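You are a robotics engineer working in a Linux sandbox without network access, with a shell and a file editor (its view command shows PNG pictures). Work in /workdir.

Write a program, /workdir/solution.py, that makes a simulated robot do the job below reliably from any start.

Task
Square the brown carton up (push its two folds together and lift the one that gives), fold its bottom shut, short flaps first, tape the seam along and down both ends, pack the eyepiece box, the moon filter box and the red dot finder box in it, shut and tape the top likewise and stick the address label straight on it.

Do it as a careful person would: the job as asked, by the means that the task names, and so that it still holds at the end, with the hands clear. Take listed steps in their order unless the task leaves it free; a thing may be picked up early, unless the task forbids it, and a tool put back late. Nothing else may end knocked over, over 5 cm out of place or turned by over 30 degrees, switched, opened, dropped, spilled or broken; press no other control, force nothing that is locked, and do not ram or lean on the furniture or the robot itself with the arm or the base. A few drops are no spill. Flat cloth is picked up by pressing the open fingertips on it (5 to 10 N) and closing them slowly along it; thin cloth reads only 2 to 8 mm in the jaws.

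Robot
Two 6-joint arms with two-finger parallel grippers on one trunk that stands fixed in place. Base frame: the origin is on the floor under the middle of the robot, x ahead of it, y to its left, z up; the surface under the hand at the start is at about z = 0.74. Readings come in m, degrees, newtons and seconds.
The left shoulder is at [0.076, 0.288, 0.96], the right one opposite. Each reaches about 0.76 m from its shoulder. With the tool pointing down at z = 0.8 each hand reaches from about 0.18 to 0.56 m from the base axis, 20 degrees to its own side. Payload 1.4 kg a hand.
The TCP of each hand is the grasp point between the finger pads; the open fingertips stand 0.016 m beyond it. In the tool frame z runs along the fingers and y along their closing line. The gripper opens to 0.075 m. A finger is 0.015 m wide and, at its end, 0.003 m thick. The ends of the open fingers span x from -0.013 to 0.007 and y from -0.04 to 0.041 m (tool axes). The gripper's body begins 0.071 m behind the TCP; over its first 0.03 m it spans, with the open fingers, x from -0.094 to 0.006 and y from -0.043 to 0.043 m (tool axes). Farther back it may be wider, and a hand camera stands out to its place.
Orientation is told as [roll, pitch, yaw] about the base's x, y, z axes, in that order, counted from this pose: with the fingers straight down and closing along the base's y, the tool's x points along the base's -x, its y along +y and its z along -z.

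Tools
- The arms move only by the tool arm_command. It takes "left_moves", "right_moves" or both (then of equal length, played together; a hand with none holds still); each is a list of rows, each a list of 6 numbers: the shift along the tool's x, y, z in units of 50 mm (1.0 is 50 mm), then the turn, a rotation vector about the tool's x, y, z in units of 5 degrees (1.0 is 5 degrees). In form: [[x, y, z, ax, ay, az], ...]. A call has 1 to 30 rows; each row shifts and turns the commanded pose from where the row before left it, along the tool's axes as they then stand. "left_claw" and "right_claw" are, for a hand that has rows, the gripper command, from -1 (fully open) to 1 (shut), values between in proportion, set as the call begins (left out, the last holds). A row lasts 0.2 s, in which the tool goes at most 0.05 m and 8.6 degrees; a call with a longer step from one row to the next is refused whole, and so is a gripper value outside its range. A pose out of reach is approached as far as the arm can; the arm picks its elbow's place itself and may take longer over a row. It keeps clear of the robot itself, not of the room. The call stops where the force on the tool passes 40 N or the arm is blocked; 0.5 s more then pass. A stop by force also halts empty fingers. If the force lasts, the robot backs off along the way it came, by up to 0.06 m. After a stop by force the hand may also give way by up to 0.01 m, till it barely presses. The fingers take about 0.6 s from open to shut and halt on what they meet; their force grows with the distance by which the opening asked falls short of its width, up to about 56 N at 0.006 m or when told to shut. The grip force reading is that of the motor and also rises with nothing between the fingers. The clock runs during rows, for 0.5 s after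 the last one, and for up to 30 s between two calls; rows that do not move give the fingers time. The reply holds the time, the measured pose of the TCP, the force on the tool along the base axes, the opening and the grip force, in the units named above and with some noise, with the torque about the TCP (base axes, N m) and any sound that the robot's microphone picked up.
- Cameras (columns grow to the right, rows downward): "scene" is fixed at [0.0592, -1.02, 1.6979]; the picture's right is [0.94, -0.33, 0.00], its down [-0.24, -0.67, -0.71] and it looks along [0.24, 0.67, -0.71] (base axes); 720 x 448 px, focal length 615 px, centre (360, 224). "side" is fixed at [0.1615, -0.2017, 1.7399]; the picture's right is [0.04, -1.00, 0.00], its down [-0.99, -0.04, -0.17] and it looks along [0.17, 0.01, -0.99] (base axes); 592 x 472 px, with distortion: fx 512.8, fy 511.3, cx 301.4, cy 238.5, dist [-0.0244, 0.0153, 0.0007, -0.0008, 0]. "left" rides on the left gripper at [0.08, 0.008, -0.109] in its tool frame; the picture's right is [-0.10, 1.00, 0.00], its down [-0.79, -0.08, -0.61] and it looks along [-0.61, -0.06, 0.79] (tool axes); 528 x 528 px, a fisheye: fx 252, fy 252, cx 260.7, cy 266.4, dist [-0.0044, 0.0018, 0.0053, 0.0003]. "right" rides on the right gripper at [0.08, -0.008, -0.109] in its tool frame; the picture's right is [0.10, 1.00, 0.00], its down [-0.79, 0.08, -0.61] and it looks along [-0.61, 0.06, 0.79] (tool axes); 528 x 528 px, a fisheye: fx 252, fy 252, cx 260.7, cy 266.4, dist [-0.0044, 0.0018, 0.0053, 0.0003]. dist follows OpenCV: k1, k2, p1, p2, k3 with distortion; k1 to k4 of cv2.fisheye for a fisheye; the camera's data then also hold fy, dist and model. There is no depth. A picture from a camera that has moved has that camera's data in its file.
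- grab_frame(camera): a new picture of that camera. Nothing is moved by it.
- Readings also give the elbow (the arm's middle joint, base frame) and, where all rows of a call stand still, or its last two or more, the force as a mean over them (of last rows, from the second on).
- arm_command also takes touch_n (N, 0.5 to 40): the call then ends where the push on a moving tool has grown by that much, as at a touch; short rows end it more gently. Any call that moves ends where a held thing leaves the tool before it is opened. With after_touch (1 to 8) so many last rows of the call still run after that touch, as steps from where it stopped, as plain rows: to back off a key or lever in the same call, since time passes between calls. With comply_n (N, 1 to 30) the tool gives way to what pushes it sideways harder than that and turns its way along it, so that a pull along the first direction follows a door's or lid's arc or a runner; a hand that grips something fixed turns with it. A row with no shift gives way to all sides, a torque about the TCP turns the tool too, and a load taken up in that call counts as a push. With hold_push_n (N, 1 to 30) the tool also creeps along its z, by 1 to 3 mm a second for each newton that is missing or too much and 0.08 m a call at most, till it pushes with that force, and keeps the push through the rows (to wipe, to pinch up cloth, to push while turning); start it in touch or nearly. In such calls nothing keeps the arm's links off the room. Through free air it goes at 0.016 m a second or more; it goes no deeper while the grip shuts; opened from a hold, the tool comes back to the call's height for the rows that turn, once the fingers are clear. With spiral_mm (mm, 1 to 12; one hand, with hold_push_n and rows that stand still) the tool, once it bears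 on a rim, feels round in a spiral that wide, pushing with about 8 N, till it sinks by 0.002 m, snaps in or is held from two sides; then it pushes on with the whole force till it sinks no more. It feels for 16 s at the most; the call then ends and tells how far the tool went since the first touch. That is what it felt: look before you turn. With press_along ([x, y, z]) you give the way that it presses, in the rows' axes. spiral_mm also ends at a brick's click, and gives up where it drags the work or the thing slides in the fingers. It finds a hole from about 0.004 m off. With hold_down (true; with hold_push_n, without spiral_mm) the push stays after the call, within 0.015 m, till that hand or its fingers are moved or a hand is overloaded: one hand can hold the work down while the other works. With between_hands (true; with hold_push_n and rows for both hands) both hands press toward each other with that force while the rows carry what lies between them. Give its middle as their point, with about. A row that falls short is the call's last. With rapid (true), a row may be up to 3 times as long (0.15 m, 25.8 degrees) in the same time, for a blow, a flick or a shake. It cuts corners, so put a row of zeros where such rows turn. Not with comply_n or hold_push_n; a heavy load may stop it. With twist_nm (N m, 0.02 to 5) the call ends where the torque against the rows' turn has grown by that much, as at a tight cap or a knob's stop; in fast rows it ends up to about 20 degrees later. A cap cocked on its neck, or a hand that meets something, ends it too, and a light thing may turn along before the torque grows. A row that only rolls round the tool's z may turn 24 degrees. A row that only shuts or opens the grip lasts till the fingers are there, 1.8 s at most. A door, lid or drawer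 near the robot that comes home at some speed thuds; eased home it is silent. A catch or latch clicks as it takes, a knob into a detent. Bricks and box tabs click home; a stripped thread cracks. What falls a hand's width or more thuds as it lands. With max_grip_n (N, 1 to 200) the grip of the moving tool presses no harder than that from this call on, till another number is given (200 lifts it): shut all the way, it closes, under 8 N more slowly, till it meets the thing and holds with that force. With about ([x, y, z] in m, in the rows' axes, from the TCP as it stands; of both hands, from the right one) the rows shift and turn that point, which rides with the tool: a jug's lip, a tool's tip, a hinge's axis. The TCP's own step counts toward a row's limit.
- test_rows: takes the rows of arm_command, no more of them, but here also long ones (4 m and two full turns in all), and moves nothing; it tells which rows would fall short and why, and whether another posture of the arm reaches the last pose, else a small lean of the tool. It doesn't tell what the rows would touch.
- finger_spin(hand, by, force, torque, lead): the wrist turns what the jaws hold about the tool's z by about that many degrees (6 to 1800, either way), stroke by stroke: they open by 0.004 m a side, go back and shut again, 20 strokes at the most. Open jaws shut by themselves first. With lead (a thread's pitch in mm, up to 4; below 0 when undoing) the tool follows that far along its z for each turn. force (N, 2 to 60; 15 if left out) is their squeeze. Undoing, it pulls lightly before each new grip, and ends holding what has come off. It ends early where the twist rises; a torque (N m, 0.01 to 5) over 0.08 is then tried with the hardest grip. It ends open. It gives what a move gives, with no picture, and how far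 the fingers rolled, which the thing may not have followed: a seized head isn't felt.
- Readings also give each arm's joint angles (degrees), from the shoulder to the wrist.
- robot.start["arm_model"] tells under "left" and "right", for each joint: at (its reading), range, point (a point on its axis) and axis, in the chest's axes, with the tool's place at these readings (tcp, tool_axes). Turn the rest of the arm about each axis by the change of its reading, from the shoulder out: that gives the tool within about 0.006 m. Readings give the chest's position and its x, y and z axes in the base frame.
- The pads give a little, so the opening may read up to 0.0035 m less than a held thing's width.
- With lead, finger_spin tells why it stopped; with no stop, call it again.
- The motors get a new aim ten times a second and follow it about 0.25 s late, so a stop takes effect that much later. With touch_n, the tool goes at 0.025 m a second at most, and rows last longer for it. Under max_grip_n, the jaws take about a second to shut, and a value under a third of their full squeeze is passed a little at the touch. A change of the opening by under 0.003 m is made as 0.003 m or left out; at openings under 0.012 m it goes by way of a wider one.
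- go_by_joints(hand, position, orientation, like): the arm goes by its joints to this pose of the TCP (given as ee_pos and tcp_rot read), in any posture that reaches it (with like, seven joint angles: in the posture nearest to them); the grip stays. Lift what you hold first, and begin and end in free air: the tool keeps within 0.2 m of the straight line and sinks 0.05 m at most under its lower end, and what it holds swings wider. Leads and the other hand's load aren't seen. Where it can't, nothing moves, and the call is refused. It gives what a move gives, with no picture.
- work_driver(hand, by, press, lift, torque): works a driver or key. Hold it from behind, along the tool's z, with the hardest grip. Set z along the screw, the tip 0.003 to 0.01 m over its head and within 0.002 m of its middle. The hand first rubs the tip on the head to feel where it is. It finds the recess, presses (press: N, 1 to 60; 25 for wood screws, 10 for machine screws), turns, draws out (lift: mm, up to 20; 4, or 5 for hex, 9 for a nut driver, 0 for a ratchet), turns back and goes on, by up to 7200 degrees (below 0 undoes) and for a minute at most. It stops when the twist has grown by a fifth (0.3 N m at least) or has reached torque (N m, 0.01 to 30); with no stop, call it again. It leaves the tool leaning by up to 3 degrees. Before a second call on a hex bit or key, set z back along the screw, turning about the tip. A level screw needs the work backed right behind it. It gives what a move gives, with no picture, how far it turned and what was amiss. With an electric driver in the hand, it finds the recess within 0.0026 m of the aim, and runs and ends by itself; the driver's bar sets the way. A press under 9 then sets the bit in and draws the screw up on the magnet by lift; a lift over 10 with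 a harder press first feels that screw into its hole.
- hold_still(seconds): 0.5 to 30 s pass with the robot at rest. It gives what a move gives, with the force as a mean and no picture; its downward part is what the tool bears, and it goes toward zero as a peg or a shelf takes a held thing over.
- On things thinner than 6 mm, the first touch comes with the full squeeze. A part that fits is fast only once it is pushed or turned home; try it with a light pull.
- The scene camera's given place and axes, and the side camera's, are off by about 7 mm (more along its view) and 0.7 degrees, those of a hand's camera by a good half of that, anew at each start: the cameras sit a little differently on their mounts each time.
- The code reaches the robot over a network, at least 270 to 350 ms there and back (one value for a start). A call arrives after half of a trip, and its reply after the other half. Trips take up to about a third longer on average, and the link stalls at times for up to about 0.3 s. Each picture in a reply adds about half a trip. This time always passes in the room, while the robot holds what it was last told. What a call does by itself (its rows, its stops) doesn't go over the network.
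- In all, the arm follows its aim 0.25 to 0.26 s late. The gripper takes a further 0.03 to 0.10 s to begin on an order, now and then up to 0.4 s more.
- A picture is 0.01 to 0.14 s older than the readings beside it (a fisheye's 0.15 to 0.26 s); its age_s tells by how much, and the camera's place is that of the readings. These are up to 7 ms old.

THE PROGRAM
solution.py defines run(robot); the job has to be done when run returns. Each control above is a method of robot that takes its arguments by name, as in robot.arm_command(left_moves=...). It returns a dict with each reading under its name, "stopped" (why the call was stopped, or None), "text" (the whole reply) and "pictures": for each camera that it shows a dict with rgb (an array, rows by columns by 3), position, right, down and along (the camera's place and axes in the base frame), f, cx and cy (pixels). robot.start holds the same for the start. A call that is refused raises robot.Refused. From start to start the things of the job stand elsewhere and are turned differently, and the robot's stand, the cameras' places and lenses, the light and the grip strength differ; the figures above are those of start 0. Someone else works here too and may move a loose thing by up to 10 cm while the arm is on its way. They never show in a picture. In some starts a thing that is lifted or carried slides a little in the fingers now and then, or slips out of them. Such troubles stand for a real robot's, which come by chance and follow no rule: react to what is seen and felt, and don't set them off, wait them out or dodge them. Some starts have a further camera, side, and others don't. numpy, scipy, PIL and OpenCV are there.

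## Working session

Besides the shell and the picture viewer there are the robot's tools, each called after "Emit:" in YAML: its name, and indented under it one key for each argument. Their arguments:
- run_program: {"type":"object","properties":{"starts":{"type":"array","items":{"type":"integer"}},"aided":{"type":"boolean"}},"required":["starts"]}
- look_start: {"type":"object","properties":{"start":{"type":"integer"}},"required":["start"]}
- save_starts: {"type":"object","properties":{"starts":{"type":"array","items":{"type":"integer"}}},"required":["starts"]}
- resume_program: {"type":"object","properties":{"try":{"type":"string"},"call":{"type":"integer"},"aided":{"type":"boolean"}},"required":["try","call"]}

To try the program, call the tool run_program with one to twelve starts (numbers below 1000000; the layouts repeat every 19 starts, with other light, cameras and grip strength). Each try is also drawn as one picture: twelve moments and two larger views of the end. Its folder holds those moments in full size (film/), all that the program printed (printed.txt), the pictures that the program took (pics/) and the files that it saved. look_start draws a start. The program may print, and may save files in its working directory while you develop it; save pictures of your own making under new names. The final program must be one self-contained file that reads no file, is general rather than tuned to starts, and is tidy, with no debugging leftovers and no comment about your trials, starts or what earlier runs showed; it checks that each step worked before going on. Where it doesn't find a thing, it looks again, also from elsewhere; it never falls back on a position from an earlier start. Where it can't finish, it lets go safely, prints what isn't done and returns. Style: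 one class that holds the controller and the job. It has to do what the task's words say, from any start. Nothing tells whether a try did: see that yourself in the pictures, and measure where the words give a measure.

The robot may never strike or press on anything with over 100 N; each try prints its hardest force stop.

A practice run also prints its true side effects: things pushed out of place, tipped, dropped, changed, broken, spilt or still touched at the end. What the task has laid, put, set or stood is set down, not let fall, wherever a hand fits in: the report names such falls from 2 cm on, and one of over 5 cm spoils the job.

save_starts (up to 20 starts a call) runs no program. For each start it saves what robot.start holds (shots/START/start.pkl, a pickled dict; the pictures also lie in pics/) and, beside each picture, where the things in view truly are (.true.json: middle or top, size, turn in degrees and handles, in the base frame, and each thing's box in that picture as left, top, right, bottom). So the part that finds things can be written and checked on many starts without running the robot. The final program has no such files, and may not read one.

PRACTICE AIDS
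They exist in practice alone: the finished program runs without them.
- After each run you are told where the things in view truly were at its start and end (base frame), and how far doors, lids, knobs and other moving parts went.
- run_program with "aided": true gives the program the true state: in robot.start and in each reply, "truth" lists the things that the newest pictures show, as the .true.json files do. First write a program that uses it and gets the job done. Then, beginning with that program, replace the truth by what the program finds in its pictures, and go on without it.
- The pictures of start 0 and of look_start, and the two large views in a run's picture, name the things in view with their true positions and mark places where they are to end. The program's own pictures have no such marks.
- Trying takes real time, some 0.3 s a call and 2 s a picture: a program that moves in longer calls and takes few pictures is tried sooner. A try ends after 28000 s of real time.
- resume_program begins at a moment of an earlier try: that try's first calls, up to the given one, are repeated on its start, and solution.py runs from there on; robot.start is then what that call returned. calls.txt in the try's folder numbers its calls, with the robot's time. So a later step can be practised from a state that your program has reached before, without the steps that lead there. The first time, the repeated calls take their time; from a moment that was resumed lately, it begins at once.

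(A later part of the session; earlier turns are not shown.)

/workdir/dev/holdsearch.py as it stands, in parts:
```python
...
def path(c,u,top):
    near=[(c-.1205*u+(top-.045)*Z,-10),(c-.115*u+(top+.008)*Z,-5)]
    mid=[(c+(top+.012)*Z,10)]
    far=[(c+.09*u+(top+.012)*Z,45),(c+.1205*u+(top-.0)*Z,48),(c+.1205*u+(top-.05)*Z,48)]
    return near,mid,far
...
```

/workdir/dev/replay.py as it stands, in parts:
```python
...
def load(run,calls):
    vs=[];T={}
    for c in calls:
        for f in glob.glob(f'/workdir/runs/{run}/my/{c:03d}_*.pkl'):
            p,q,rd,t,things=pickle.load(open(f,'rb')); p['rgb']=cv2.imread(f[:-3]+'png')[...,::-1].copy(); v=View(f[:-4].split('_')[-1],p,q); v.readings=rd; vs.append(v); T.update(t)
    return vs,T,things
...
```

```bash
cd /workdir; cat src/c_vision.py
```

```text
# ---------------------------------------------------------------- pictures

COLOURS = {"blue": (200, 245, 0.35), "green": (100, 170, 0.3), "orange": (16, 29, 0.7), "red": (-15, 14, 0.5)}
FAINT_EDGE = 0.025
ON_TABLE = vec(0.01, 0.01, 0, 5)


def sample(image, pixels):
    flat = np.float32(pixels).reshape(-1, 2)
    grid = np.vstack([flat, np.zeros((-len(flat) % 512 + 512, 2), np.float32)]).reshape(-1, 512, 2)
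    values = cv2.remap(image, grid, None, cv2.INTER_LINEAR).reshape(-1, *image.shape[2:])
    return values[:len(flat)].reshape(pixels.shape[:-1] + image.shape[2:])


def blur(image, sigma):
    return cv2.GaussianBlur(image, (0, 0), sigma)


def gradients(image):
    return [cv2.Sobel(image, -1, dx, 1 - dx, ksize=3, scale=1 / 8).reshape(*image.shape[:2], -1) for dx in (1, 0)]


class View:
    """A picture and its camera, whose true pose differs from the given one by a shift and a rotation vector."""

    def __init__(self, name, picture, joints):
        self.name, self.rgb, self.joints = name, picture["rgb"], joints
        self.fisheye = picture.get("model") == "fisheye"
        self.lens = vec(*picture.get("dist", [0] * 5))
        self.focus = vec(picture["f"], picture.get("fy", picture["f"]))
        self.middle = vec(picture["cx"], picture["cy"])
        self.given_eye = vec(*picture["position"])
        self.given_axes = Rotation.from_matrix(np.column_stack([picture[k] for k in ("right", "down", "along")]))
        self.error = np.zeros(6)
        self.gradient = gradients(blur(np.log(np.float32(self.rgb) + 15), 0.7))
        self.hsv = cv2.cvtColor(blur(np.float32(self.rgb) / 255, 0.7), cv2.COLOR_RGB2HSV)
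        self.free, self.fields = None, {}

    @property
    def eye(self):
        return self.given_eye + self.error[:3]

    @property
    def axes(self):
        return (Rotation.from_rotvec(self.error[3:]) * self.given_axes).as_matrix()

    def nudged(self, step):
        other = copy.copy(self)
        other.error = self.error + step
        return other

    def project(self, points):
        x, y, z = np.moveaxis((points - self.eye.astype(points.dtype)) @ self.axes.astype(points.dtype), -1, 0)
        k = self.lens.astype(points.dtype)
        if self.fisheye:
            radius = np.hypot(x, y) + 1e-9
            angle = np.arctan2(radius, z)
            scale = angle * np.polyval([k[3], k[2], k[1], k[0], 1], angle * angle) / radius
            x, y = x * scale, y * scale
        else:
            x, y = x / np.maximum(z, 0.01), y / np.maximum(z, 0.01)
            square = np.minimum(x * x + y * y, 2)
            scale = np.polyval([k[4], k[1], k[0], 1], square) + 2 * k[2] * y + 2 * k[3] * x
            x, y = x * scale + k[3] * square, y * scale + k[2] * square
        return np.stack([x, y], -1) * self.focus + self.middle

    def rays(self, pixels):
        """Directions, in the camera's own axes, that fall on the pixels."""
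        guess = (pixels - self.middle) / self.focus
        for _ in range(6):
            angle = norm(guess)[:, None] if self.fisheye else np.arctan(norm(guess))[:, None]
            rays = np.hstack([unit(guess) * np.sin(angle), np.cos(angle)])
            guess = guess + (pixels - self.project(self.eye + rays @ self.axes.T)) / self.focus
        return rays

    def mask(self, centres, radii):
        """Marks the pixels that are neither outside the lens's circle nor covered by the spheres."""
        self.free = np.zeros(self.rgb.shape[:2], np.uint8)
        self.free[4:-4, 4:-4] = 1
        if self.fisheye:
            self.free[norm(np.moveaxis(np.indices(self.free.shape)[::-1], 0, -1) - self.middle) > 1.07 * self.focus[0]] = 0
        far = norm(centres - self.eye)
        shown = (far > radii + 0.025) & ((centres - self.eye) @ self.axes[:, 2] > 0.1 * far)
        for (u, v), size in zip(self.project(centres[shown]), radii[shown] / far[shown] * self.focus[0]):
            cv2.circle(self.free, (int(u), int(v)), int(1.1 * size + 7), 0, -1)

    def sees(self, points, boxes=()):
        seen = sample(self.free, self.project(points)) > 0
        seen[seen] = ~hidden(points[seen], self.eye, boxes)
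        return seen

    def sees_edges(self, edges, boxes):
        facing = dot(edges[:, 2:], (self.eye - edges[:, 0])[:, None]).max(1) > 0
        facing[facing] = self.sees(edges[facing, 0], boxes)
        return facing

    def coloured(self, colour):
        hue, saturation, value = np.moveaxis(self.hsv, -1, 0)
        if colour == "white":
            return np.float32((saturation < 0.27) & (value > 0.6 * np.percentile(value, 98)))
        low, high, least = COLOURS[colour]
        return np.float32(((hue - low) % 360 < high - low) & (saturation > least) & (value > 0.08))

    def crossings(self, points, ways):
        """Pixels of edge points and the directions across their edges."""
        pixels = self.project(points)
        return pixels, unit(self.project(points + 0.002 * ways) - pixels)[..., ::-1] * vec(1, -1)

    def edge_fit(self, points, ways, colour, sigma):
        """How well the picture's edges, smeared by sigma pixels, run through the points along their ways."""
        if (colour, sigma) not in self.fields:
            across, down = gradients(0.3 * blur(self.coloured(colour), 1)) if colour else self.gradient
            weight = self.free / ((across ** 2 + down ** 2).sum(2) + 2 * FAINT_EDGE ** 2)
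            field = np.dstack([(across ** 2 - down ** 2).sum(2) * weight, 2 * (across * down).sum(2) * weight])
            self.fields[colour, sigma] = (blur(field, sigma) - blur(field, 3 * sigma)) * sigma
        pixels, normals = self.crossings(points, ways)
        field = sample(self.fields[colour, sigma], pixels)
        nx, ny = normals[..., 0], normals[..., 1]
        return field[..., 0] * (nx * nx - ny * ny) + field[..., 1] * 2 * nx * ny

    def nearest_edges(self, pixels, normals, reach):
        """Offset along each normal to the likeliest edge within reach, and its strength from 0 to 1."""
        offsets = np.arange(-reach - 1, reach + 1.1, 0.5 if reach < 4 else 1.0)
        tangents = normals[:, ::-1] * vec(1, -1)
        spots = (pixels[:, None, None] + offsets[:, None, None] * normals[:, None, None]
                 + vec(-3, 0, 3)[:, None] * tangents[:, None, None])
        gx, gy = (sample(image, spots) for image in self.gradient)
        nx, ny = np.float32(normals.T)[..., None, None, None]
        steep = np.maximum(norm((gx * nx + gy * ny).mean(2)) - 0.7 * norm(gx * ny - gy * nx).mean(2), 0)
        steep *= sample(self.free, spots[:, :, 1])
        before, here, after = steep[:, :-2], steep[:, 1:-1], steep[:, 2:]
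        strength = ((here >= before) & (here > after)) * here ** 2 / (here ** 2 + FAINT_EDGE ** 2)
        strength *= np.exp(-0.5 * (offsets[1:-1] / (0.6 * reach)) ** 2)
        vertex = 0.5 * (before - after) / np.minimum(before - 2 * here + after, -1e-9) * (offsets[1] - offsets[0])
        best = np.arange(len(pixels)), strength.argmax(1)
        return offsets[1:-1][best[1]] + np.clip(vertex[best], -1, 1), strength[best]


class Calibration:
    """For each arm the joints' offsets and the camera's mounting error, then the fixed camera's error."""

    FIRST = {LEFT: 0, RIGHT: 12, "scene": 24}

    def __init__(self):
        arm = np.r_[np.radians([1.5, 3, 3, 3.5, 2, 3]), [0.003, 0.003, 0.004], np.radians([0.35] * 3)]
        self.mean = np.zeros(30)
        self.spread = np.diag(np.r_[arm, arm, [0.007] * 3, np.radians([0.6] * 3)] ** 2)
        for hand in HANDS:  # Amid the workspace the offsets turn the tool but hardly shift it.
            arm, effect = forward(hand, inverse(hand, vec(0.3, 0.15 * SIDE[hand], 0.93), TOOL_DOWN)), np.zeros((3, 30))
            effect[:, self.FIRST[hand]:][:, :6] = levers(arm, arm.tcp).T
            self.update(effect, np.zeros(3), 0.003 ** 2 * np.eye(3))

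    def offsets(self, hand):
        return self.mean[self.FIRST[hand]:][:6]

    def effect(self, view):
        """How the view's error depends on the calibration."""
        rows, first = np.zeros((6, 30)), self.FIRST[view.name]
        if view.name in HANDS:
            arm = forward(view.name, view.joints)
            rows[:, first:first + 6] = np.hstack([levers(arm, view.given_eye), arm.spindles]).T
            rows[:, first + 6:first + 12] = np.kron(np.eye(2), arm.axes)
        else:
            rows[:, first:] = np.eye(6)
        return rows

    def update(self, effect, observed, noise):
        gain = self.spread @ effect.T @ np.linalg.inv(effect @ self.spread @ effect.T + noise)
        self.mean = self.mean + gain @ (observed - effect @ self.mean)
        self.spread = self.spread - gain @ effect @ self.spread

    def learn_mounting(self, views):
        """Finds the open fingertips, which stay dark in all pictures of one hand's camera."""
        view = views[0].nudged(-views[0].error)
        arm = forward(view.name, view.joints)
        brightest = np.max([each.hsv[..., 2] for each in views], 0)
        mounting = self.effect(view) * (np.arange(30) % 12 >= 6)
        for side in (-1, 1):
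            tip = arm.tcp + arm.axes @ vec(0.007, side * (OPEN / 2 + 0.0015), TIP)
            expected = view.project(tip)
            u, v = expected.astype(int) - 18
            patch = cv2.resize(brightest[v:v + 44, u:u + 36], None, fx=4, fy=4, interpolation=cv2.INTER_CUBIC)
            dark = patch < (np.percentile(patch, 10) + np.median(patch[:24])) / 2
            labels = cv2.connectedComponents(np.uint8(dark))[1]
            rows, columns = np.nonzero(labels == np.argmax(np.bincount(labels[-1], dark[-1])))
            found = vec(u + columns[rows < rows.min() + 8].mean() / 4 - 0.4, v + rows.min() / 4 - 1)
            if norm(found - expected) < 17:
                slopes = np.column_stack([view.nudged(step).project(tip) - expected for step in 1e-5 * np.eye(6)]) / 1e-5
                self.update(slopes @ mounting, found - expected, 0.7 ** 2 * np.eye(2))


class Sight:
    """Pictures of one unchanged scene, and what is known about their cameras' errors."""

    def __init__(self, views, calibration):
        self.views = views
        self.effect = np.vstack([calibration.effect(view) for view in views])
        slack = [np.r_[[0.0015] * 3, [0.005] * 3] * (1 if view.name in HANDS else 0.2) for view in views]
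        self.slack = np.diag(np.concatenate(slack) ** 2)
        self.certainty = np.linalg.inv(self.effect @ calibration.spread @ self.effect.T + self.slack)
        self.errors = self.effect @ calibration.mean
        self.views = self.with_errors(self.errors)

    def with_errors(self, errors):
        return [view.nudged(error - view.error) for view, error in zip(self.views, errors.reshape(-1, 6))]

    def teach(self, calibration):
        calibration.update(self.effect, self.errors, self.slack)

    @staticmethod
    def solve(certainty, drift, slopes, misses, weights, scale):
        """One robust Gauss-Newton step; drift is how far the unknowns already are from their prior."""
        step = np.zeros(len(drift))
        for _ in range(4):
            weighted = slopes.T * (weights / (1 + ((misses - slopes @ step) / scale) ** 2) ** 2)
            total = weighted @ slopes + certainty
            step = np.linalg.solve(total, weighted @ misses - certainty @ drift)
        return step, total

    def tie(self):
        """Turns the views so that the rays to the same features meet."""
        finder, features, pairs = cv2.SIFT_create(900, contrastThreshold=0.015), [], []
        for view in self.views:
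            points, looks = finder.detectAndCompute(cv2.cvtColor(view.rgb, cv2.COLOR_RGB2GRAY),
                                                    cv2.erode(view.free, np.ones((7, 7), np.uint8)))
            pixels = vec(*[point.pt for point in points]) - 0.25
            features.append((pixels, view.rays(pixels), np.sqrt(looks / looks.sum(1, keepdims=True))))
        for (i, a), (j, b) in itertools.combinations(enumerate(features), 2):
            unlike = 1 - a[2] @ b[2].T
            match, two = unlike.argmin(1), np.partition(unlike, 1, axis=1)[:, :2]
            good = (two[:, 0] < 0.6 * two[:, 1]) & (unlike.argmin(0)[match] == np.arange(len(match)))
            good &= norm(a[0] - b[0][match]) > 5
            if good.any() and norm(self.views[i].eye - self.views[j].eye) > 0.05:
                pairs.append((i, j, a[1][good], b[1][match[good]]))

        def skew(first, second, first_rays, second_rays):
            base, a, b = unit(second.eye - first.eye), first_rays @ first.axes.T, second_rays @ second.axes.T
            return 250 * dot(np.cross(base, a), b) / np.sqrt(2 - (a @ base) ** 2 - (b @ base) ** 2)

        errors, steps = self.errors, 1e-6 * np.eye(6)
        for scale in (16, 10, 6, 3, 1.5, 1.5):
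            views, slopes, misses, weights = self.with_errors(errors), [], [], []
            for i, j, *rays in pairs:
                miss = skew(views[i], views[j], *rays)
                slope = np.zeros((len(miss), len(views), 6))
                slope[:, i] = np.transpose([skew(views[i].nudged(step), views[j], *rays) - miss for step in steps])
                slope[:, j] = np.transpose([skew(views[i], views[j].nudged(step), *rays) - miss for step in steps])
                slopes.append(slope.reshape(len(miss), -1) / 1e-6)
                misses.append(-miss)
                weights.append(np.full(len(miss), 1 / scale ** 2 / (1 + len(miss) / 20)))
            step, total = self.solve(self.certainty, errors - self.errors, np.vstack(slopes), np.concatenate(misses),
                                     np.concatenate(weights), scale)
            errors = errors + step
        self.errors, self.certainty, self.views = errors, total, self.with_errors(errors)

    def share(self, points, colour, boxes=()):
        """The share of the sightings of the points in which they have the colour."""
        seen = [sample(view.coloured(colour), view.project(points[view.sees(points, boxes)])) for view in self.views]
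        return np.concatenate(seen + [[0]]).mean()

    def spot(self, colour, radius, low, high):
        """The place within the bounds that has the colour, that far around, in the most views."""
        grid = np.mgrid[tuple(slice(a, b + 1e-6, 0.008) for a, b in zip(low, high))].reshape(3, -1).T
        votes, voters = 0, 0.5
        for view in self.views:
            pixels = view.project(grid)
            size = radius * view.focus[0] / np.clip(norm((vec(*low) + high) / 2 - view.eye), 0.3, 2)
            free = sample(view.free, pixels)
            votes, voters = votes + free * sample(blur(view.coloured(colour), 0.6 * size), pixels), voters + free
        return grid[np.argmax(votes / voters)]

    def scan(self, thing, index, values, others=()):
        """The thing with that one of the values in its state which fits the edges best."""
        def agreement(guess):
            edges, total = outline.of(guess), 0
            for view in self.views:
                seen = edges[view.sees_edges(edges, guess.boxes + list(others))]
                total += view.edge_fit(seen[:, 0], seen[:, 1], None, 2).sum()
            return total

        outline = Outline(thing, 0.012)
        return max((thing.changed(index, value) for value in values), key=agreement)

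    def search(self, thing, spans, others=(), count=3):
        """Likely places of the thing within (x, y, yaw) of where it is, each after its score."""
        size = max(norm(box.centre - thing.centre) + norm(box.half) for box in thing.boxes)
        edges = Outline(thing, np.clip(size / 8, 0.008, 0.05)).of(thing)
        shifts = [np.linspace(-span, span, 2 * int(span / 0.007) + 1) for span in spans[:2]]
        shifts = np.float32([(x, y, 0) for x, y in itertools.product(*shifts)])
        yaws = np.linspace(-spans[2], spans[2], 2 * int(np.radians(spans[2]) * size / 0.01) + 1)
        scores = np.zeros((len(yaws), len(shifts)))
        nearest = sorted(self.views, key=lambda view: -view.sees(edges[:, 0]).mean() / norm(thing.centre - view.eye))[:5]
        for row, yaw in zip(scores, yaws):
            twist, turned = turn(Z, yaw), thing.changed(3, thing.yaw + yaw)
            moved = edges @ twist.T
            moved[:, 0] += thing.centre - twist @ thing.centre
            for view in nearest:
                seen = np.float32(moved[view.sees_edges(moved, turned.boxes + list(others))])
                sigma = max(1.5, round(0.0045 * view.focus[0] / norm(thing.centre - view.eye)))
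                row += view.edge_fit(seen[:, 0] + shifts[:, None], seen[:, 1], thing.colour, sigma).sum(1)
        found = []
        for _ in range(count):
            i, j = np.unravel_index(scores.argmax(), scores.shape)
            found.append((scores[i, j], thing.changed(slice(4), np.r_[thing.centre + shifts[j], thing.yaw + yaws[i]])))
            scores[np.ix_(np.radians(abs(yaws - yaws[i])) * size < 0.02, norm(shifts - shifts[j]) < 0.015)] = -np.inf
        return found

    def fit(self, things, spreads, others=(), reaches=(6, 4, 3, 2), keep=False):
        """Fits things and cameras to the edges. Returns the things and how much of each one's outline was found."""
        outlines = [Outline(thing, 0.009) for thing in things]
        free = [np.flatnonzero(spread) for spread in spreads]
        firsts = np.cumsum([len(self.errors)] + [len(indices) for indices in free])
        prior = np.concatenate([self.errors] + [thing.state[indices] for thing, indices in zip(things, free)])
        certainty = np.diag(np.concatenate([0 * self.errors] + [vec(*s)[i] ** -2 for s, i in zip(spreads, free)]))
        certainty[:firsts[0], :firsts[0]] = self.certainty
        unknowns = prior
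        for reach in reaches:
            views = self.with_errors(unknowns[:firsts[0]])
            boxes = [box for thing in things for box in thing.boxes] + list(others)
            slopes, misses, weights, scores = [], [], [], []
            for thing, outline, indices, first in zip(things, outlines, free, firsts):
                edges, found = outline.of(thing), [[0] * 10]
                moved = [outline.of(thing.changed(i, thing.state[i] + 1e-5))[:, 0] for i in indices]
                for k, view in enumerate(views):
                    seen = view.sees_edges(edges, boxes)
                    if seen.sum() < 5:
                        continue
                    points = edges[seen, 0]
                    pixels, normals = view.crossings(points, edges[seen, 1])
                    miss, strength = view.nearest_edges(pixels, normals, reach)
                    slope = np.zeros((len(points), len(prior)))
                    for column, step in enumerate(1e-5 * np.eye(6), 6 * k):
                        slope[:, column] = dot(view.nudged(step).project(points) - pixels, normals) / 1e-5
                    for column, places in enumerate(moved, first):
                        slope[:, column] = dot(view.project(places[seen]) - pixels, normals) / 1e-5
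                    slopes.append(slope)
                    misses.append(miss)
                    weights.append(strength * 0.3)
                    found.append(strength)
                scores.append(np.concatenate(found).mean())
            if not slopes:
                return things, scores
            step, total = self.solve(certainty, unknowns - prior, np.vstack(slopes), np.concatenate(misses),
                                     np.concatenate(weights), reach / 2.5)
            unknowns = unknowns + step
            things = [thing.changed(i, unknowns[first:][:len(i)]) for thing, i, first in zip(things, free, firsts)]
        if keep:
            self.errors = unknowns[:firsts[0]]
            self.certainty = np.linalg.inv(np.linalg.inv(total)[:firsts[0], :firsts[0]])
            self.views = self.with_errors(self.errors)
        return things, scores

    def locate(self, guesses, spans, spread=ON_TABLE, others=(), count=3):
        """The best fit of a thing within (x, y, yaw) of one of the guesses, and its score."""
        likely = sorted((pair for guess in guesses for pair in self.search(guess, spans, others, count)), key=lambda pair: -pair[0])
        (best,), (score,) = max((self.fit([thing], [spread], others) for _, thing in likely[:count]), key=lambda fit: fit[1])
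        return best, score
```

```bash
cd /workdir; cat dev/steps.py | head -150; ls dev tools; cat dev/fake.py | head -60
```

```text
from core import *
def gun_pick(s,c,G,g):
    p,R=c+G@g[0],G@g[1]
    s.to(Rt,p+0.09*Z,R,claw=-0.35,w=42); s.to(Rt,p+0.012*Z,v=0.1); s.servo({Rt:(p,R)},n=2,v=0.04); s.grip(Rt,1,hold=3,max_grip_n=200)
def get_gun(s,c,G):
    s.mem['ignore']=('handle','roll','nose','roller')
    g=grasp(0,0,-.085)
    s.to(Rt,V(.38,-.40,.98),down(0,-10)); gun_pick(s,c,G,g)
    s.by(Rt,0.05*Z,v=0.06,hold=2)
    piv=c+G@V(.036,.01,0); G1=rot(Z,50); c=piv+G1@G.T@(c-piv); G=G1
    s.to(Rt,c+G@g[0]+0.05*Z,G@g[1]); s.to(Rt,c+G@g[0]+0.003*Z,v=0.04); s.grip(Rt,-0.35); s.by(Rt,0.09*Z); s.show('staged',(Rt,))
    if not s.dry: t=s.T['red tape gun']; c=V(*t['centre']); G=rot(Z,t['yaw'])
    g=grasp(10,1); s.to(Rt,s.cmd[Rt][0]+0.02*Z,down(-40)); gun_pick(s,c,G,g)
    s.by(Rt,0.12*Z,v=0.06,hold=2)
GG=grasp(10,1)
def gunpose(p,m,tau,F=(0,0,0)):
    G=gunR(m,tau); tp,R=toolpose(p,G,GG); com=p+G@(V(.03,0,0)-ROLLER); W=V(0,0,4.5)
    return loaded(Rt,tp,R,V(*F)+W,M=np.cross(p-tp,F)+np.cross(com-tp,W))
def roller(s):
    tp,R=s.pose(Rt); G=R@GG[1].T; return tp-G@(GG[0]-ROLLER),G
def dirv(psi): return rot(Z,psi)@X
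def psi_of(u): return np.degrees(np.arctan2(u[1],u[0]))
def sq_pose(h,c,psi,gap=0,F=0,half=.1085,ph=-30,t=25,up=0,k=1.):
    nn=-SG[h]*dirv(psi); R=rot(Z,k*(psi-90))@rot(Y,ph)@rot(X,-t*SG[h])@rot(Z,-20*SG[h])@DOWN; at=c-nn*(half+gap)
    return loaded(h,at-support(R,0,nn),R,F*nn+up*Z,at)
def slide(s,c0,p0,c1,p1,z):
    both=lambda seq,**k:s.move({h:[sq_pose(h,*a,k=.45) for a in seq] for h in (L,Rt)},**k)
    c0=V(*c0[:2],z); c1=V(*c1[:2],z)
    both([(c0+.12*Z,p0,.04)],claw={L:1,Rt:1}); both([(c0,p0,.03)]); both([(c0,p0,0,3)],v=.05); s.show('sq')
    both([(c0+(c1-c0)*f,p0+(p1-p0)*f,0,3) for f in np.linspace(0,1,7)[1:]],v=.06,hold=1); s.show('slid')
    both([(c1,p1,.03)],v=.06); both([(c1+.12*Z,p1,.04)])
def tilted(az,t,spin=0):
    d=dirv(az); t=np.radians(t)
    return frame(-Z*np.cos(t)-d*np.sin(t),x=d*np.cos(t)-Z*np.sin(t))@rot(Z,spin)
def held(s): return s.dry or s.r['right_grip_width']>.012
def gun_truth(s):
    s.to(Rt,V(.40,-.42,.95),down(-30,-15),claw=-.35); s.snap(Rt); t=s.T['red tape gun']; print('gun',t['centre'],t['yaw'],t['tilt']); return V(*t['centre']),rot(Z,t['yaw'])
def gun_ready(s,c,G,ready):
    get_gun(s,c,G)
    for k in range(3):
        if held(s): s.by(Rt,.05*Z)
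        if held(s): s.move({Rt:ready},hold=1)
        if held(s): return
        print('LOST'); s.by(Rt,.05*Z); c,G=gun_truth(s); gun_pick(s,c,G,grasp(10,1)); s.by(Rt,0.12*Z,v=0.06,hold=2)
import itertools
def choose(h,fn,obs={},**grid):
    best=None
    for vals in itertools.product(*grid.values()):
        k=dict(zip(grid,vals))
        try: P=fn(**k)
        except RuntimeError: continue
        m=min(margin(h,*x) for x in P)
        if m<3 or (best and m<best[0]): continue
        cl=min(v-(.015 if n.endswith('plate') else 0) for x in P for n,v in clear(h,*x,0,obs).items())
        sc=min(m,cl*1500)
        if not best or sc>best[0]: best=(sc,k,m,cl)
    print('# choose',h,best); return best[1]
dev:
__pycache__
build.py
core.py
devjob.py
dry.py
dryrun.py
fake.py
flipsearch.py
geo.py
holdsearch.py
hs2.py
job.py
lab.py
layouts.pkl
pick.py
replay.py
resume.txt
steps.py
tapesearch.py
vis.py
world.py

tools:
crop.py
ed.py
layouts.py
mm.py
mont.py
p.sh
t.sh
tips.py
up.py
"""Kinematic stand-in for the robot."""
import sys,pickle,glob,json; sys.path.insert(0,'/workdir/dev')
from job import *
class Fake:
    class Refused(Exception): pass
    def __init__(s,n):
        s.n=n; s.start=pickle.load(open(f'/workdir/shots/{n%19}/start.pkl','rb')); s.pics=s.start['pictures']; s.r=dict(s.start); s.rows=0; s.calls=0
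        s.P={h:(vec(*s.r[h+'_ee_pos']),Rotation.from_euler('xyz',s.r[h+'_tcp_rot'],degrees=True).as_matrix()@TOOL_DOWN) for h in HANDS}
    def rep(s):
        r=dict(s.r); r['pictures']={}; r['stopped']=None; r['text']=''
        for h,(p,R) in s.P.items(): r[h+'_ee_pos']=list(p); r[h+'_tcp_rot']=list(Rotation.from_matrix(R@TOOL_DOWN).as_euler('xyz',degrees=True))
        return r
    def arm_command(s,**k):
        for h in HANDS:
            rows=k.get(h+'_moves',[]); assert len(rows)<=30
            for row in rows:
                p,R=s.P[h]; row=np.array(row); m=3 if k.get('rapid') else 1; assert norm(row[:3])<=1.0001*m and norm(row[3:])*5<=8.6*m,row
                s.P[h]=(p+R@row[:3]*.05,R@Rotation.from_rotvec(np.radians(row[3:]*5)).as_matrix())
            if h+'_claw' in k: assert -1<=k[h+'_claw']<=1; s.r[h+'_grip_width']=(1-k[h+'_claw'])*OPEN/2
        s.r['time']+=0.85+0.2*max(len(k.get(h+'_moves',[])) for h in s.P); s.calls+=1
        return s.rep()
    def hold_still(s,seconds): s.r['time']+=seconds; return s.rep()
    def grab_frame(s,camera): s.r['time']+=.5; r=s.rep(); r['pictures']={camera:s.pics[camera]}; return r
```

```bash
cd /workdir; ls runs | tail -20; cat runs/044_start4/printed.txt | cut -c1-200 | head -70; cat runs/045_start4/printed.txt | cut -c1-200| head -50
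```

```text
048_start7
048_start9
049_start18
049_start4
049_start5
049_start7
050_start4
051_start18
051_start4
051_start7
052_start18
052_start4
052_start7
053_start4
053_start7
054_start4
055_start4
056_start4
057_start4
058_start4
[175] staged |r 434,-539,848 e-5,1,-9 r0,1,-0 F-0,1,-0 w51 G=480,-462,769,55,0 yello=613,-598,743,0,0 red l=613,-723,743,0,0 yello=728,-566,747,-90,90
[184] gun |l 331,100,1021 e1,-0,1 r-0,-0,0 F-0,1,-1 w0 |r 585,-292,1131 e1,-4,-29 r1,6,-2 F-2,1,-5 w22 C=349,-189,866,-46,90 G=591,-305,1080,146,88 fB=45 goods=428,256,744,-99,0
== mark 184 t=374.0 
[186] hold |l 371,-95,936 e31,-39,68 r-12,-10,0 F-0,-0,16 w63 lB=90 bB=88 fB=90 rB=90 bT=0
[187]  roller [-148.   -2.  -66.] tau -11 |r 567,-273,1044 e0,-5,-36 r1,7,-1 F3,-1,-3 w22 G=572,-286,992,150,88
[189] press roller [-110.   -4.  -63.] tau -13 |r 544,-253,1044 e30,-32,-12 r-6,-7,-6 F6,-5,-4 w22 G=549,-267,994,149,88
== mark 189 t=386.1 
[190] up roller [-110.   -1.  -33.] tau -11 |r 539,-247,1076 e34,-34,-21 r-7,-7,-7 F4,-4,-6 w22 G=546,-263,1026,148,88
     > heard: rip
[191] up roller [-111.   -1.  -11.] tau -11 |r 539,-247,1099 e28,-30,-25 r-6,-4,-7 F3,-5,-5 w22 G=546,-263,1049,148,89
     > heard: rip
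[192] edge roller [-102.    0.    3.] tau -9 |r 529,-238,1114 e21,-21,-11 r-4,-4,-5 F2,-2,-2 w22 G=537,-253,1065,151,89
     > heard: rip
[193] edge roller [-74.  -2.   6.] tau -9 |r 510,-217,1117 e5,-2,4 r1,-0,-0 F1,-0,1 w22 G=516,-231,1068,158,88
     > heard: rip
[194] top roller [-30.  -2.   5.] tau -4 |r 464,-176,1120 e8,-2,20 r1,-3,-0 F1,0,3 w22 G=473,-193,1073,-153,88
     > heard: rip
== mark 195 t=395.8 
[198] top roller [6. 4. 7.] tau 13 |r 398,-109,1122 e12,1,29 r2,-5,-1 F1,-0,3 w22 G=415,-136,1082,-49,88
     > heard: rip, rip
[199] top roller [46.  5.  8.] tau 28 |r 332,-48,1110 e10,0,29 r2,-4,-1 F2,-1,3 w22 G=356,-82,1079,-46,89
     > heard: rip
[200] top roller [83.  5.  8.] tau 40 |r 279,-0,1091 e7,-2,21 r1,-3,-1 F1,0,3 w22 G=307,-38,1069,-45,89
     > heard: rip
[202] hold |l 431,-83,929 e13,-22,81 r-12,-5,-3 F-2,4,13 w0 C=347,-190,866,-46,90
== mark 203 t=415.7 
[204] top roller [89.  1.  8.] tau 41 |r 270,6,1087 e5,-2,11 r-0,-2,-0 F0,-1,1 w22 G=297,-33,1067,-46,89
[205] top roller [93.  0.  8.] tau 43 |r 264,11,1085 e4,-4,-4 r-2,-1,-1 F1,-1,-2 w22 G=291,-28,1065,-47,89
[206] edge roller [100.   0.   8.] tau 43 |r 260,15,1085 e4,-5,-5 r-2,-0,-1 F0,-2,-2 w22 G=286,-23,1065,-46,89
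     > heard: rip
[207] edge roller [84. -8.  9.] tau 45 |r 265,9,1079 e1,2,-8 r-1,2,0 F1,-0,-0 w22 G=289,-30,1062,-49,89
[208] wall roller [ 67. -20.   7.] tau 48 |r 270,0,1069 e-0,2,-6 r-1,2,1 F0,0,-2 w22 G=292,-41,1055,-52,87
[209] wall roller [ 62. -15.   6.] tau 49 |r 273,-1,1067 e2,1,7 r-0,-0,0 F-0,0,2 w22 G=295,-42,1054,-51,89
[210] wall roller [ 55. -14.   6.] tau 51 |r 274,-2,1062 e4,-0,18 r-1,-2,0 F-1,1,4 w22 G=298,-44,1051,-50,90
[211] wall roller [ 50. -11.   4.] tau 53 |r 275,-1,1056 e5,0,27 r-2,-4,-0 F-1,1,8 w22 G=299,-45,1047,-51,91
== mark 212 t=428.6 
[213] cut roller [39. -7.  5.] tau 44 |r 300,-26,1080 e9,-11,13 r-4,-5,-3 F-2,-2,4 w22 G=322,-68,1062,-51,92
[214] cut roller [44. 15.  8.] tau 32 |r 323,-43,1104 e7,-7,15 r-1,-4,-2 F-1,-1,2 w22 C=349,-189,866,-46,90 G=345,-79,1075,-44,95
     > heard: snap, rip
[215]  roller [131.  13. -30.] tau 30 |r 267,14,1070 e3,-2,-12 r-2,1,-1 F-0,0,-4 w22 G=290,-20,1039,-45,90
     > heard: rip, rip
[216]  roller [139.   4.  41.] tau 20 |r 283,-3,1151 e-1,2,-37 r-5,4,0 F-0,-2,-6 w22 G=300,-32,1114,-50,87
[217]  roller [-4.  0. 81.] tau 1 |r 432,-149,1198 e-1,-3,-35 r-1,7,-1 F-1,0,-6 w22 G=442,-169,1151,-76,87
     > heard: snap
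== mark 221 t=445.2 
[204] top roller [89.  0.  8.] tau 42 |r 262,17,1085 e4,-4,-2 r-2,-1,-0 F0,-1,-2 w22 G=286,-23,1065,-49,89
     > heard: rip
[205] top roller [96.  0.  8.] tau 43 |r 257,23,1084 e5,-5,-3 r-2,-1,-0 F0,-2,-1 w22 G=281,-18,1065,-49,89
[206] top roller [115.  -7. -12.] tau 40 |r 247,31,1069 e1,-2,-18 r-2,2,-0 F0,-1,-4 w22 G=270,-8,1047,-51,87
[207] edge roller [118.   2. -13.] tau 40 |r 247,36,1068 e1,0,-16 r-2,3,0 F1,0,-3 w22 G=271,-3,1046,-49,88
[208] wall roller [110.   0. -13.] tau 42 |r 250,33,1065 e-10,19,-12 r4,5,4 F-2,3,-3 w22 G=271,-5,1044,-49,88
[209] wall roller [106.  -1. -25.] tau 42 |r 250,29,1054 e-13,22,-4 r6,5,5 F-4,3,-4 w22 C=352,-194,866,-46,90 G=273,-9,1033,-49,89
     > heard: rip
[210] wall roller [107.  -1. -38.] tau 42 |r 250,29,1040 e-13,22,-2 r6,5,5 F-4,3,-2 w22 G=273,-8,1019,-49,89
[211] wall roller [107.  -1. -54.] tau 42 |r 250,30,1024 e-13,22,-2 r6,5,5 F-4,4,-3 w22 G=273,-9,1004,-49,89
     > heard: rip
[212] wall roller [107.  -1. -64.] tau 42 |r 250,29,1014 e-13,22,-2 r6,5,5 F-4,4,-3 w22 G=273,-9,994,-49,89
== mark 213 t=430.4 
[214] cut roller [108.  -3. -61.] tau 33 |r 267,11,1034 e-16,19,-28 r1,6,6 F-3,2,-6 w22 G=287,-23,1005,-50,87
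     > heard: snap
[215] cut roller [112.   3. -53.] tau 22 |r 289,-8,1055 e-18,21,-28 r1,7,6 F-5,4,-3 w22 G=306,-38,1019,-49,88
[216]  roller [135.  -1. -49.] tau 29 |r 257,23,1051 e-1,-4,-28 r-4,4,0 F0,-1,-4 w22 G=278,-13,1019,-51,88
[217]  roller [136.   4.  39.] tau 20 |r 280,5,1149 e3,1,-36 r-6,4,0 F-0,0,-6 w22 G=294,-24,1111,-51,88
[218]  roller [-8.  4. 81.] tau 1 |r 424,-147,1198 e5,-2,-36 r-2,7,-1 F-1,0,-5 w22 G=432,-166,1150,-72,88
== mark 222 t=447.2 
```

```bash
cd /workdir; cat tools/mm.py | head -30; ls shots/4 shots/4/pics; python - <<'E'
import json,glob
for n in range(19):
    T={}
    for f in glob.glob(f'shots/{n}/pics/*.true.json')+glob.glob(f'shots/{n}/*.true.json'):
        d=json.load(open(f))
        d=d if isinstance(d,list) else d.get('things',d)
        for t in d: T[t['name']]=t
    if n==4:
        for k,t in T.items(): print(k,{a:b for a,b in t.items() if a not in('name','box')})
E
```

```text
import sys, cv2, glob, numpy as np, os
# mm.py cols height file...   -> v/m.png   (file = RUN/pattern or a path)
cols=int(sys.argv[1]); H=int(sys.argv[2]); fs=[]
for p in sys.argv[3:]:
    if os.path.exists(p): fs.append(p); continue
    r,pat=p.split('/',1); fs+=sorted(glob.glob(f'/workdir/runs/{int(r):03d}_*/my/{pat}.png'))
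ims=[]
for f in fs:
    im=cv2.imread(f); im=cv2.resize(im,(int(im.shape[1]*H/im.shape[0]),H),interpolation=cv2.INTER_AREA if H<im.shape[0] else cv2.INTER_CUBIC)
    t=f.split('/'); cv2.putText(im,(t[-3]+' ' if len(t)>2 else '')+t[-1][:-4],(5,16),0,0.5,(0,255,255),1); ims.append(im)
rows=[np.hstack(ims[i:i+cols]) for i in range(0,len(ims),cols)]; W=max(r.shape[1] for r in rows)
cv2.imwrite('/workdir/v/m.png',np.vstack([np.pad(r,((0,0),(0,W-r.shape[1]),(0,0))) for r in rows])); print(len(fs))
shots/4:
pics
start.pkl

shots/4/pics:
000_left.json
000_left.png
000_left.true.json
000_right.json
000_right.png
000_right.true.json
000_scene.json
000_scene.png
000_scene.true.json
000_side.json
000_side.png
000_side.true.json
brown carton {'centre': [0.44, -0.12, 0.742], 'size': [0.21, 0.101, 0.004], 'yaw': -90.0, 'tilt': 0, 'foot_top_z': [0.74, 0.743]}
eyepiece box {'centre': [0.439, 0.325, 0.771], 'size': [0.044, 0.075, 0.044], 'yaw': -99.0, 'tilt': 0, 'foot_top_z': [0.749, 0.793]}
brown carton inside {'top': [0.395, -0.12, 0.818], 'size': [0.198, 0.138], 'yaw': -90.0}
moon filter box {'centre': [0.428, 0.256, 0.761], 'size': [0.045, 0.05, 0.025], 'yaw': -99.0, 'tilt': 0, 'foot_top_z': [0.749, 0.774]}
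red dot finder box {'centre': [0.417, 0.187, 0.769], 'size': [0.04, 0.1, 0.04], 'yaw': -99.0, 'tilt': 0, 'foot_top_z': [0.749, 0.789]}
address label {'centre': [0.564, 0.16, 0.815], 'size': [0.076, 0.114, 0.0], 'yaw': -90.0, 'tilt': 0, 'foot_top_z': [0.814, 0.816]}
brown carton left bottom flap {'centre': [0.355, -0.09, 0.748], 'handles': [[0.325, -0.114, 0.749]], 'moves': 'turns', 'axis': [0.0, -1.0, 0.03], 'pivot': [0.393, -0.09, 0.748], 'now': 0.0, 'shut_open': [90.0, 0.0]}
brown carton front bottom flap {'centre': [0.351, -0.12, 0.742], 'handles': [[0.321, -0.086, 0.742]], 'moves': 'turns', 'axis': [0.0, 1.0, 0.0], 'pivot': [0.389, -0.12, 0.742], 'now': 0.0, 'shut_open': [90.0, 0.0]}
goods board {'centre': [0.428, 0.256, 0.744], 'size': [0.19, 0.12, 0.009], 'yaw': -99.0, 'tilt': 0, 'foot_top_z': [0.74, 0.749]}
brown carton left wall {'centre': [0.44, -0.09, 0.748], 'moves': 'turns', 'axis': [-1.0, 0.0, 0.0], 'pivot': [0.44, -0.165, 0.749], 'now': 2.0, 'shut_open': [90.0, 0.0]}
brown carton back bottom flap {'centre': [0.351, -0.27, 0.751], 'handles': [[0.322, -0.304, 0.751]], 'moves': 'turns', 'axis': [0.0, -1.0, 0.0], 'pivot': [0.389, -0.27, 0.751], 'now': 0.0, 'shut_open': [90.0, 0.0]}
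brown carton right bottom flap {'centre': [0.355, -0.3, 0.744], 'handles': [[0.325, -0.276, 0.744]], 'moves': 'turns', 'axis': [0.0, 1.0, -0.03], 'pivot': [0.393, -0.3, 0.744], 'now': -0.0, 'shut_open': [90.0, 0.0]}
brown carton back wall {'centre': [0.44, -0.27, 0.751], 'moves': 'turns', 'axis': [-1.0, 0.0, 0.0], 'pivot': [0.44, -0.375, 0.749], 'now': 178.0, 'shut_open': [90.0, 0.0]}
brown carton left top flap {'centre': [0.525, -0.09, 0.748], 'handles': [[0.555, -0.09, 0.748]], 'moves': 'turns', 'axis': [0.0, 1.0, -0.03], 'pivot': [0.487, -0.09, 0.748], 'now': 0.0, 'shut_open': [90.0, 0.0]}
brown carton front top flap {'centre': [0.529, -0.12, 0.742], 'handles': [[0.559, -0.12, 0.742]], 'moves': 'turns', 'axis': [0.0, -1.0, 0.0], 'pivot': [0.491, -0.12, 0.742], 'now': 0.0, 'shut_open': [90.0, 0.0]}
brown carton right wall {'centre': [0.44, -0.3, 0.744], 'moves': 'turns', 'axis': [-1.0, 0.0, 0.0], 'pivot': [0.44, -0.225, 0.743], 'now': 2.0, 'shut_open': [90.0, 0.0]}
```

```bash
cd /workdir; python tools/mm.py 2 448 shots/4/pics/000_scene.png shots/4/pics/000_side.png shots/0/pics/000_scene.png shots/7/pics/000_scene.png
```

```text
4
```

View /workdir/v/m.png

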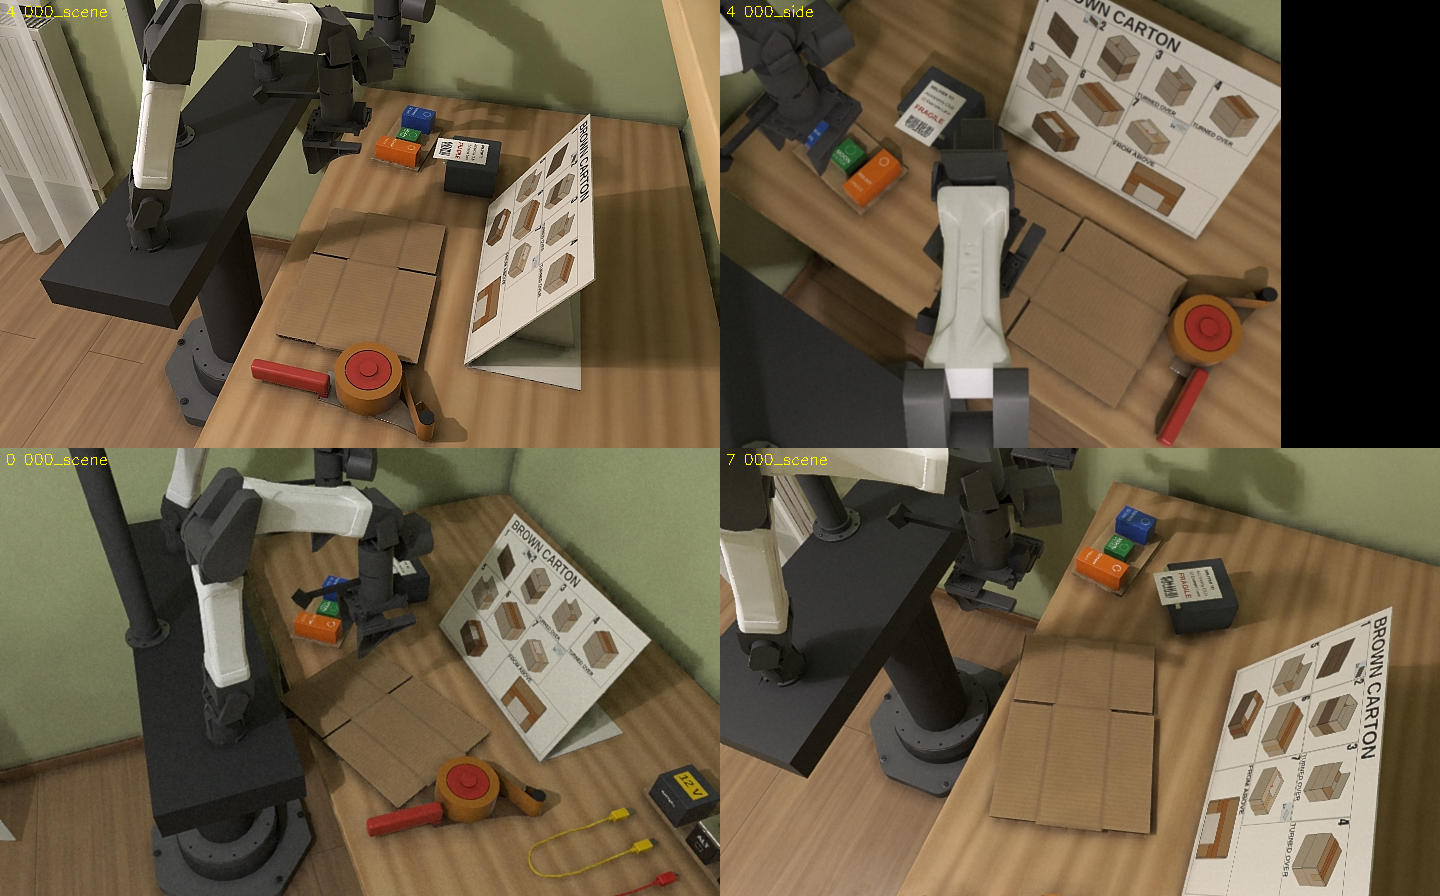

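```bash
cd /workdir; python - <<'E'
import pickle,sys
sys.path.insert(0,'dev')
from job import *
def recs(p):
    f=open(p,'rb')
    while 1:
        try: yield pickle.load(f)
        except EOFError: return
T={}
for n,c,aim,r in recs('runs/058_start4/log.pkl'):
    for t in r.get('truth') or []: T[t['name']]=t
print(r.keys())
for k,t in T.items():
    if 'carton' not in k: print(k,{a:b for a,b in t.items() if a not in('name','box')})
E
grep -n "heard" dev/core.py; cat tools/t.sh; cat tools/ed.py; cat dev/replay.py; grep -n "^def " dev/lab.py
```

```text
dict_keys(['stopped', 'text', 'time', 'left_ee_pos', 'left_tcp_rot', 'left_force', 'left_moment', 'left_grip_width', 'left_finger_force', 'left_joint angles', 'left_elbow', 'right_ee_pos', 'right_tcp_rot', 'right_force', 'right_moment', 'right_grip_width', 'right_finger_force', 'right_joint angles', 'right_elbow', 'chest position', 'chest axes', 'taken', 'truth', 'arm_model', "left joints allow a turn about the tool's z of", "right joints allow a turn about the tool's z of", 'left_mean force', 'right_mean force'])
eyepiece box {'centre': [0.439, 0.325, 0.771], 'size': [0.044, 0.075, 0.044], 'yaw': -99.0, 'tilt': 0, 'foot_top_z': [0.749, 0.793]}
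moon filter box {'centre': [0.428, 0.256, 0.761], 'size': [0.045, 0.05, 0.025], 'yaw': -99.0, 'tilt': 0, 'foot_top_z': [0.749, 0.774]}
red dot finder box {'centre': [0.417, 0.187, 0.769], 'size': [0.04, 0.1, 0.04], 'yaw': -99.0, 'tilt': 0, 'foot_top_z': [0.749, 0.789]}
address label {'centre': [0.564, 0.16, 0.815], 'size': [0.076, 0.114, 0.0], 'yaw': -90.0, 'tilt': 0, 'foot_top_z': [0.814, 0.816]}
#!/bin/sh
# t.sh RUN_start FROM TO : trace lines between two call numbers
awk -v a=$2 -v b=$3 '{ if (match($0,/^\[[0-9]+\]/)) n=substr($0,2,RLENGTH-2)+0; if (n>=a && n<=b) print }' /workdir/runs/$1/trace.txt | sed 's/ w0//g; s/-0\b/0/g' | cut -c1-${4:-190}
"""helpers for editing src: swap(file, 'def name', new_text) replaces one def/class block"""
import re
def swap(f,head,new):
    p='/workdir/src/'+f; L=open(p).read().split('\n')
    idx=[i for i,l in enumerate(L) if l.strip().startswith(head+'(') or l.strip().startswith(head+':')]; assert len(idx)==1,(head,idx)
    i=idx[0]; ind=len(L[i])-len(L[i].lstrip()); j=i+1
    while j<len(L) and (not L[j].strip() or len(L[j])-len(L[j].lstrip())>ind): j+=1
    while not L[j-1].strip(): j-=1
    while L[i-1].strip().startswith('@'): i-=1
    if not new.strip():
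        while j<len(L) and not L[j].strip(): j+=1
    L[i:j]=new.strip('\n').split('\n') if new.strip() else []
    open(p,'w').write('\n'.join(L))
def sub(f,a,b,n=1):
    p='/workdir/'+('' if '/' in f else 'src/')+f; s=open(p).read(); assert s.count(a)>=1 and (n!=1 or s.count(a)==1),(a,s.count(a)); open(p,'w').write(s.replace(a,b))
def add(f,new): open('/workdir/src/'+f,'a').write(new)
"""offline access to the views that a run saved"""
import sys,glob,re; sys.path.insert(0,'/workdir/dev')
from devjob import *
from lab import overlay,grid
def job(run,n=None):
    S=sorted(int(re.findall(r'state(\d+)',f)[0]) for f in glob.glob(f'/workdir/runs/{run}/state*.pkl')); k=max([x for x in S if n is None or x<=n] or S[:1])
    j=Dev.__new__(Dev); j.__dict__.update(pickle.load(open(f'/workdir/runs/{run}/state{k}.pkl','rb'))); j.fake=True; return j
def load(run,calls):
    vs=[];T={}
    for c in calls:
        for f in glob.glob(f'/workdir/runs/{run}/my/{c:03d}_*.pkl'):
            p,q,rd,t,things=pickle.load(open(f,'rb')); p['rgb']=cv2.imread(f[:-3]+'png')[...,::-1].copy(); v=View(f[:-4].split('_')[-1],p,q); v.readings=rd; vs.append(v); T.update(t)
    return vs,T,things
def looks(run): return [int(os.path.basename(f)[:3]) for f in sorted(glob.glob(f'/workdir/runs/{run}/my/*_scene.pkl'))]
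4:def qread(r,h): return inverse(h,vec(*r[h+'_ee_pos']),Rotation.from_euler('xyz',r[h+'_tcp_rot'],degrees=True).as_matrix()@TOOL_DOWN)
5:def loadview(f):
8:def domask(v,cal):
11:def sight(views,cal):
15:def overlay(v,things,k=1.5,col=(0,255,255),about=None,half=None,H=400,gam=1):
23:def grid(ims,cols,f='/workdir/v/m.png'):
26:def truth_things(T):
```

```bash
cd /workdir; grep -n "ignore\|heard\|handle" dev/core.py | head; ls runs/044_start4 | head -20; python - <<'E'
import json,glob
for n in (0,):
    for f in glob.glob(f'/workdir/shots/{n}/pics/*scene.true.json'):
        d=json.load(open(f)); d=d if isinstance(d,list) else d.get('things',d)
        for t in d:
            if 'carton' not in t['name']: print({a:b for a,b in t.items() if a not in('box',)})
import pickle
L=pickle.load(open('/workdir/dev/layouts.pkl','rb')) if 0 else None
for n in range(19):
    o=[]
    T={}
    for f in glob.glob(f'/workdir/shots/{n}/pics/*.true.json'):
        d=json.load(open(f)); d=d if isinstance(d,list) else d.get('things',d)
        for t in d: T[t['name']]=t
    g=T.get('red tape gun')
    print(n,g and (g['centre'][:2],g['yaw']),[(k[:14],[round(x,2) for x in t['centre'][:2]],[round(x,2) for x in t['size'][:2]],t['yaw']) for k,t in T.items() if 'centre' in t and 'size' in t and not any(w in k for w in('carton','box','board','label','gun')) and t['centre'][0]<.62 and t['centre'][1]>-.72][:3])
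E
```

```text
86:            for k_ in s.mem.get('ignore',()): obs.pop(k_,None)
calls.txt
film
film.png
log.pkl
my
pics
printed.txt
solution.py
state.pkl
{'name': 'eyepiece box', 'centre': [0.395, 0.116, 0.771], 'size': [0.044, 0.075, 0.044], 'yaw': -128.0, 'tilt': 0, 'foot_top_z': [0.749, 0.793]}
{'name': 'moon filter box', 'centre': [0.352, 0.061, 0.761], 'size': [0.045, 0.05, 0.025], 'yaw': -128.0, 'tilt': 0, 'foot_top_z': [0.749, 0.774]}
{'name': 'red dot finder box', 'centre': [0.309, 0.006, 0.769], 'size': [0.04, 0.1, 0.04], 'yaw': -128.0, 'tilt': 0, 'foot_top_z': [0.749, 0.789]}
{'name': 'address label', 'centre': [0.515, 0.108, 0.815], 'size': [0.076, 0.114, 0.0], 'yaw': -92.0, 'tilt': 0, 'foot_top_z': [0.814, 0.816]}
{'name': 'goods board', 'centre': [0.352, 0.061, 0.744], 'size': [0.19, 0.12, 0.009], 'yaw': -128.0, 'tilt': 0, 'foot_top_z': [0.74, 0.749]}
0 None []
1 None []
2 None []
3 None []
4 None []
5 None []
6 None []
7 None []
8 None []
9 None []
10 None []
11 None []
12 None []
13 None []
14 None []
15 None []
16 None []
17 None []
18 None []
```

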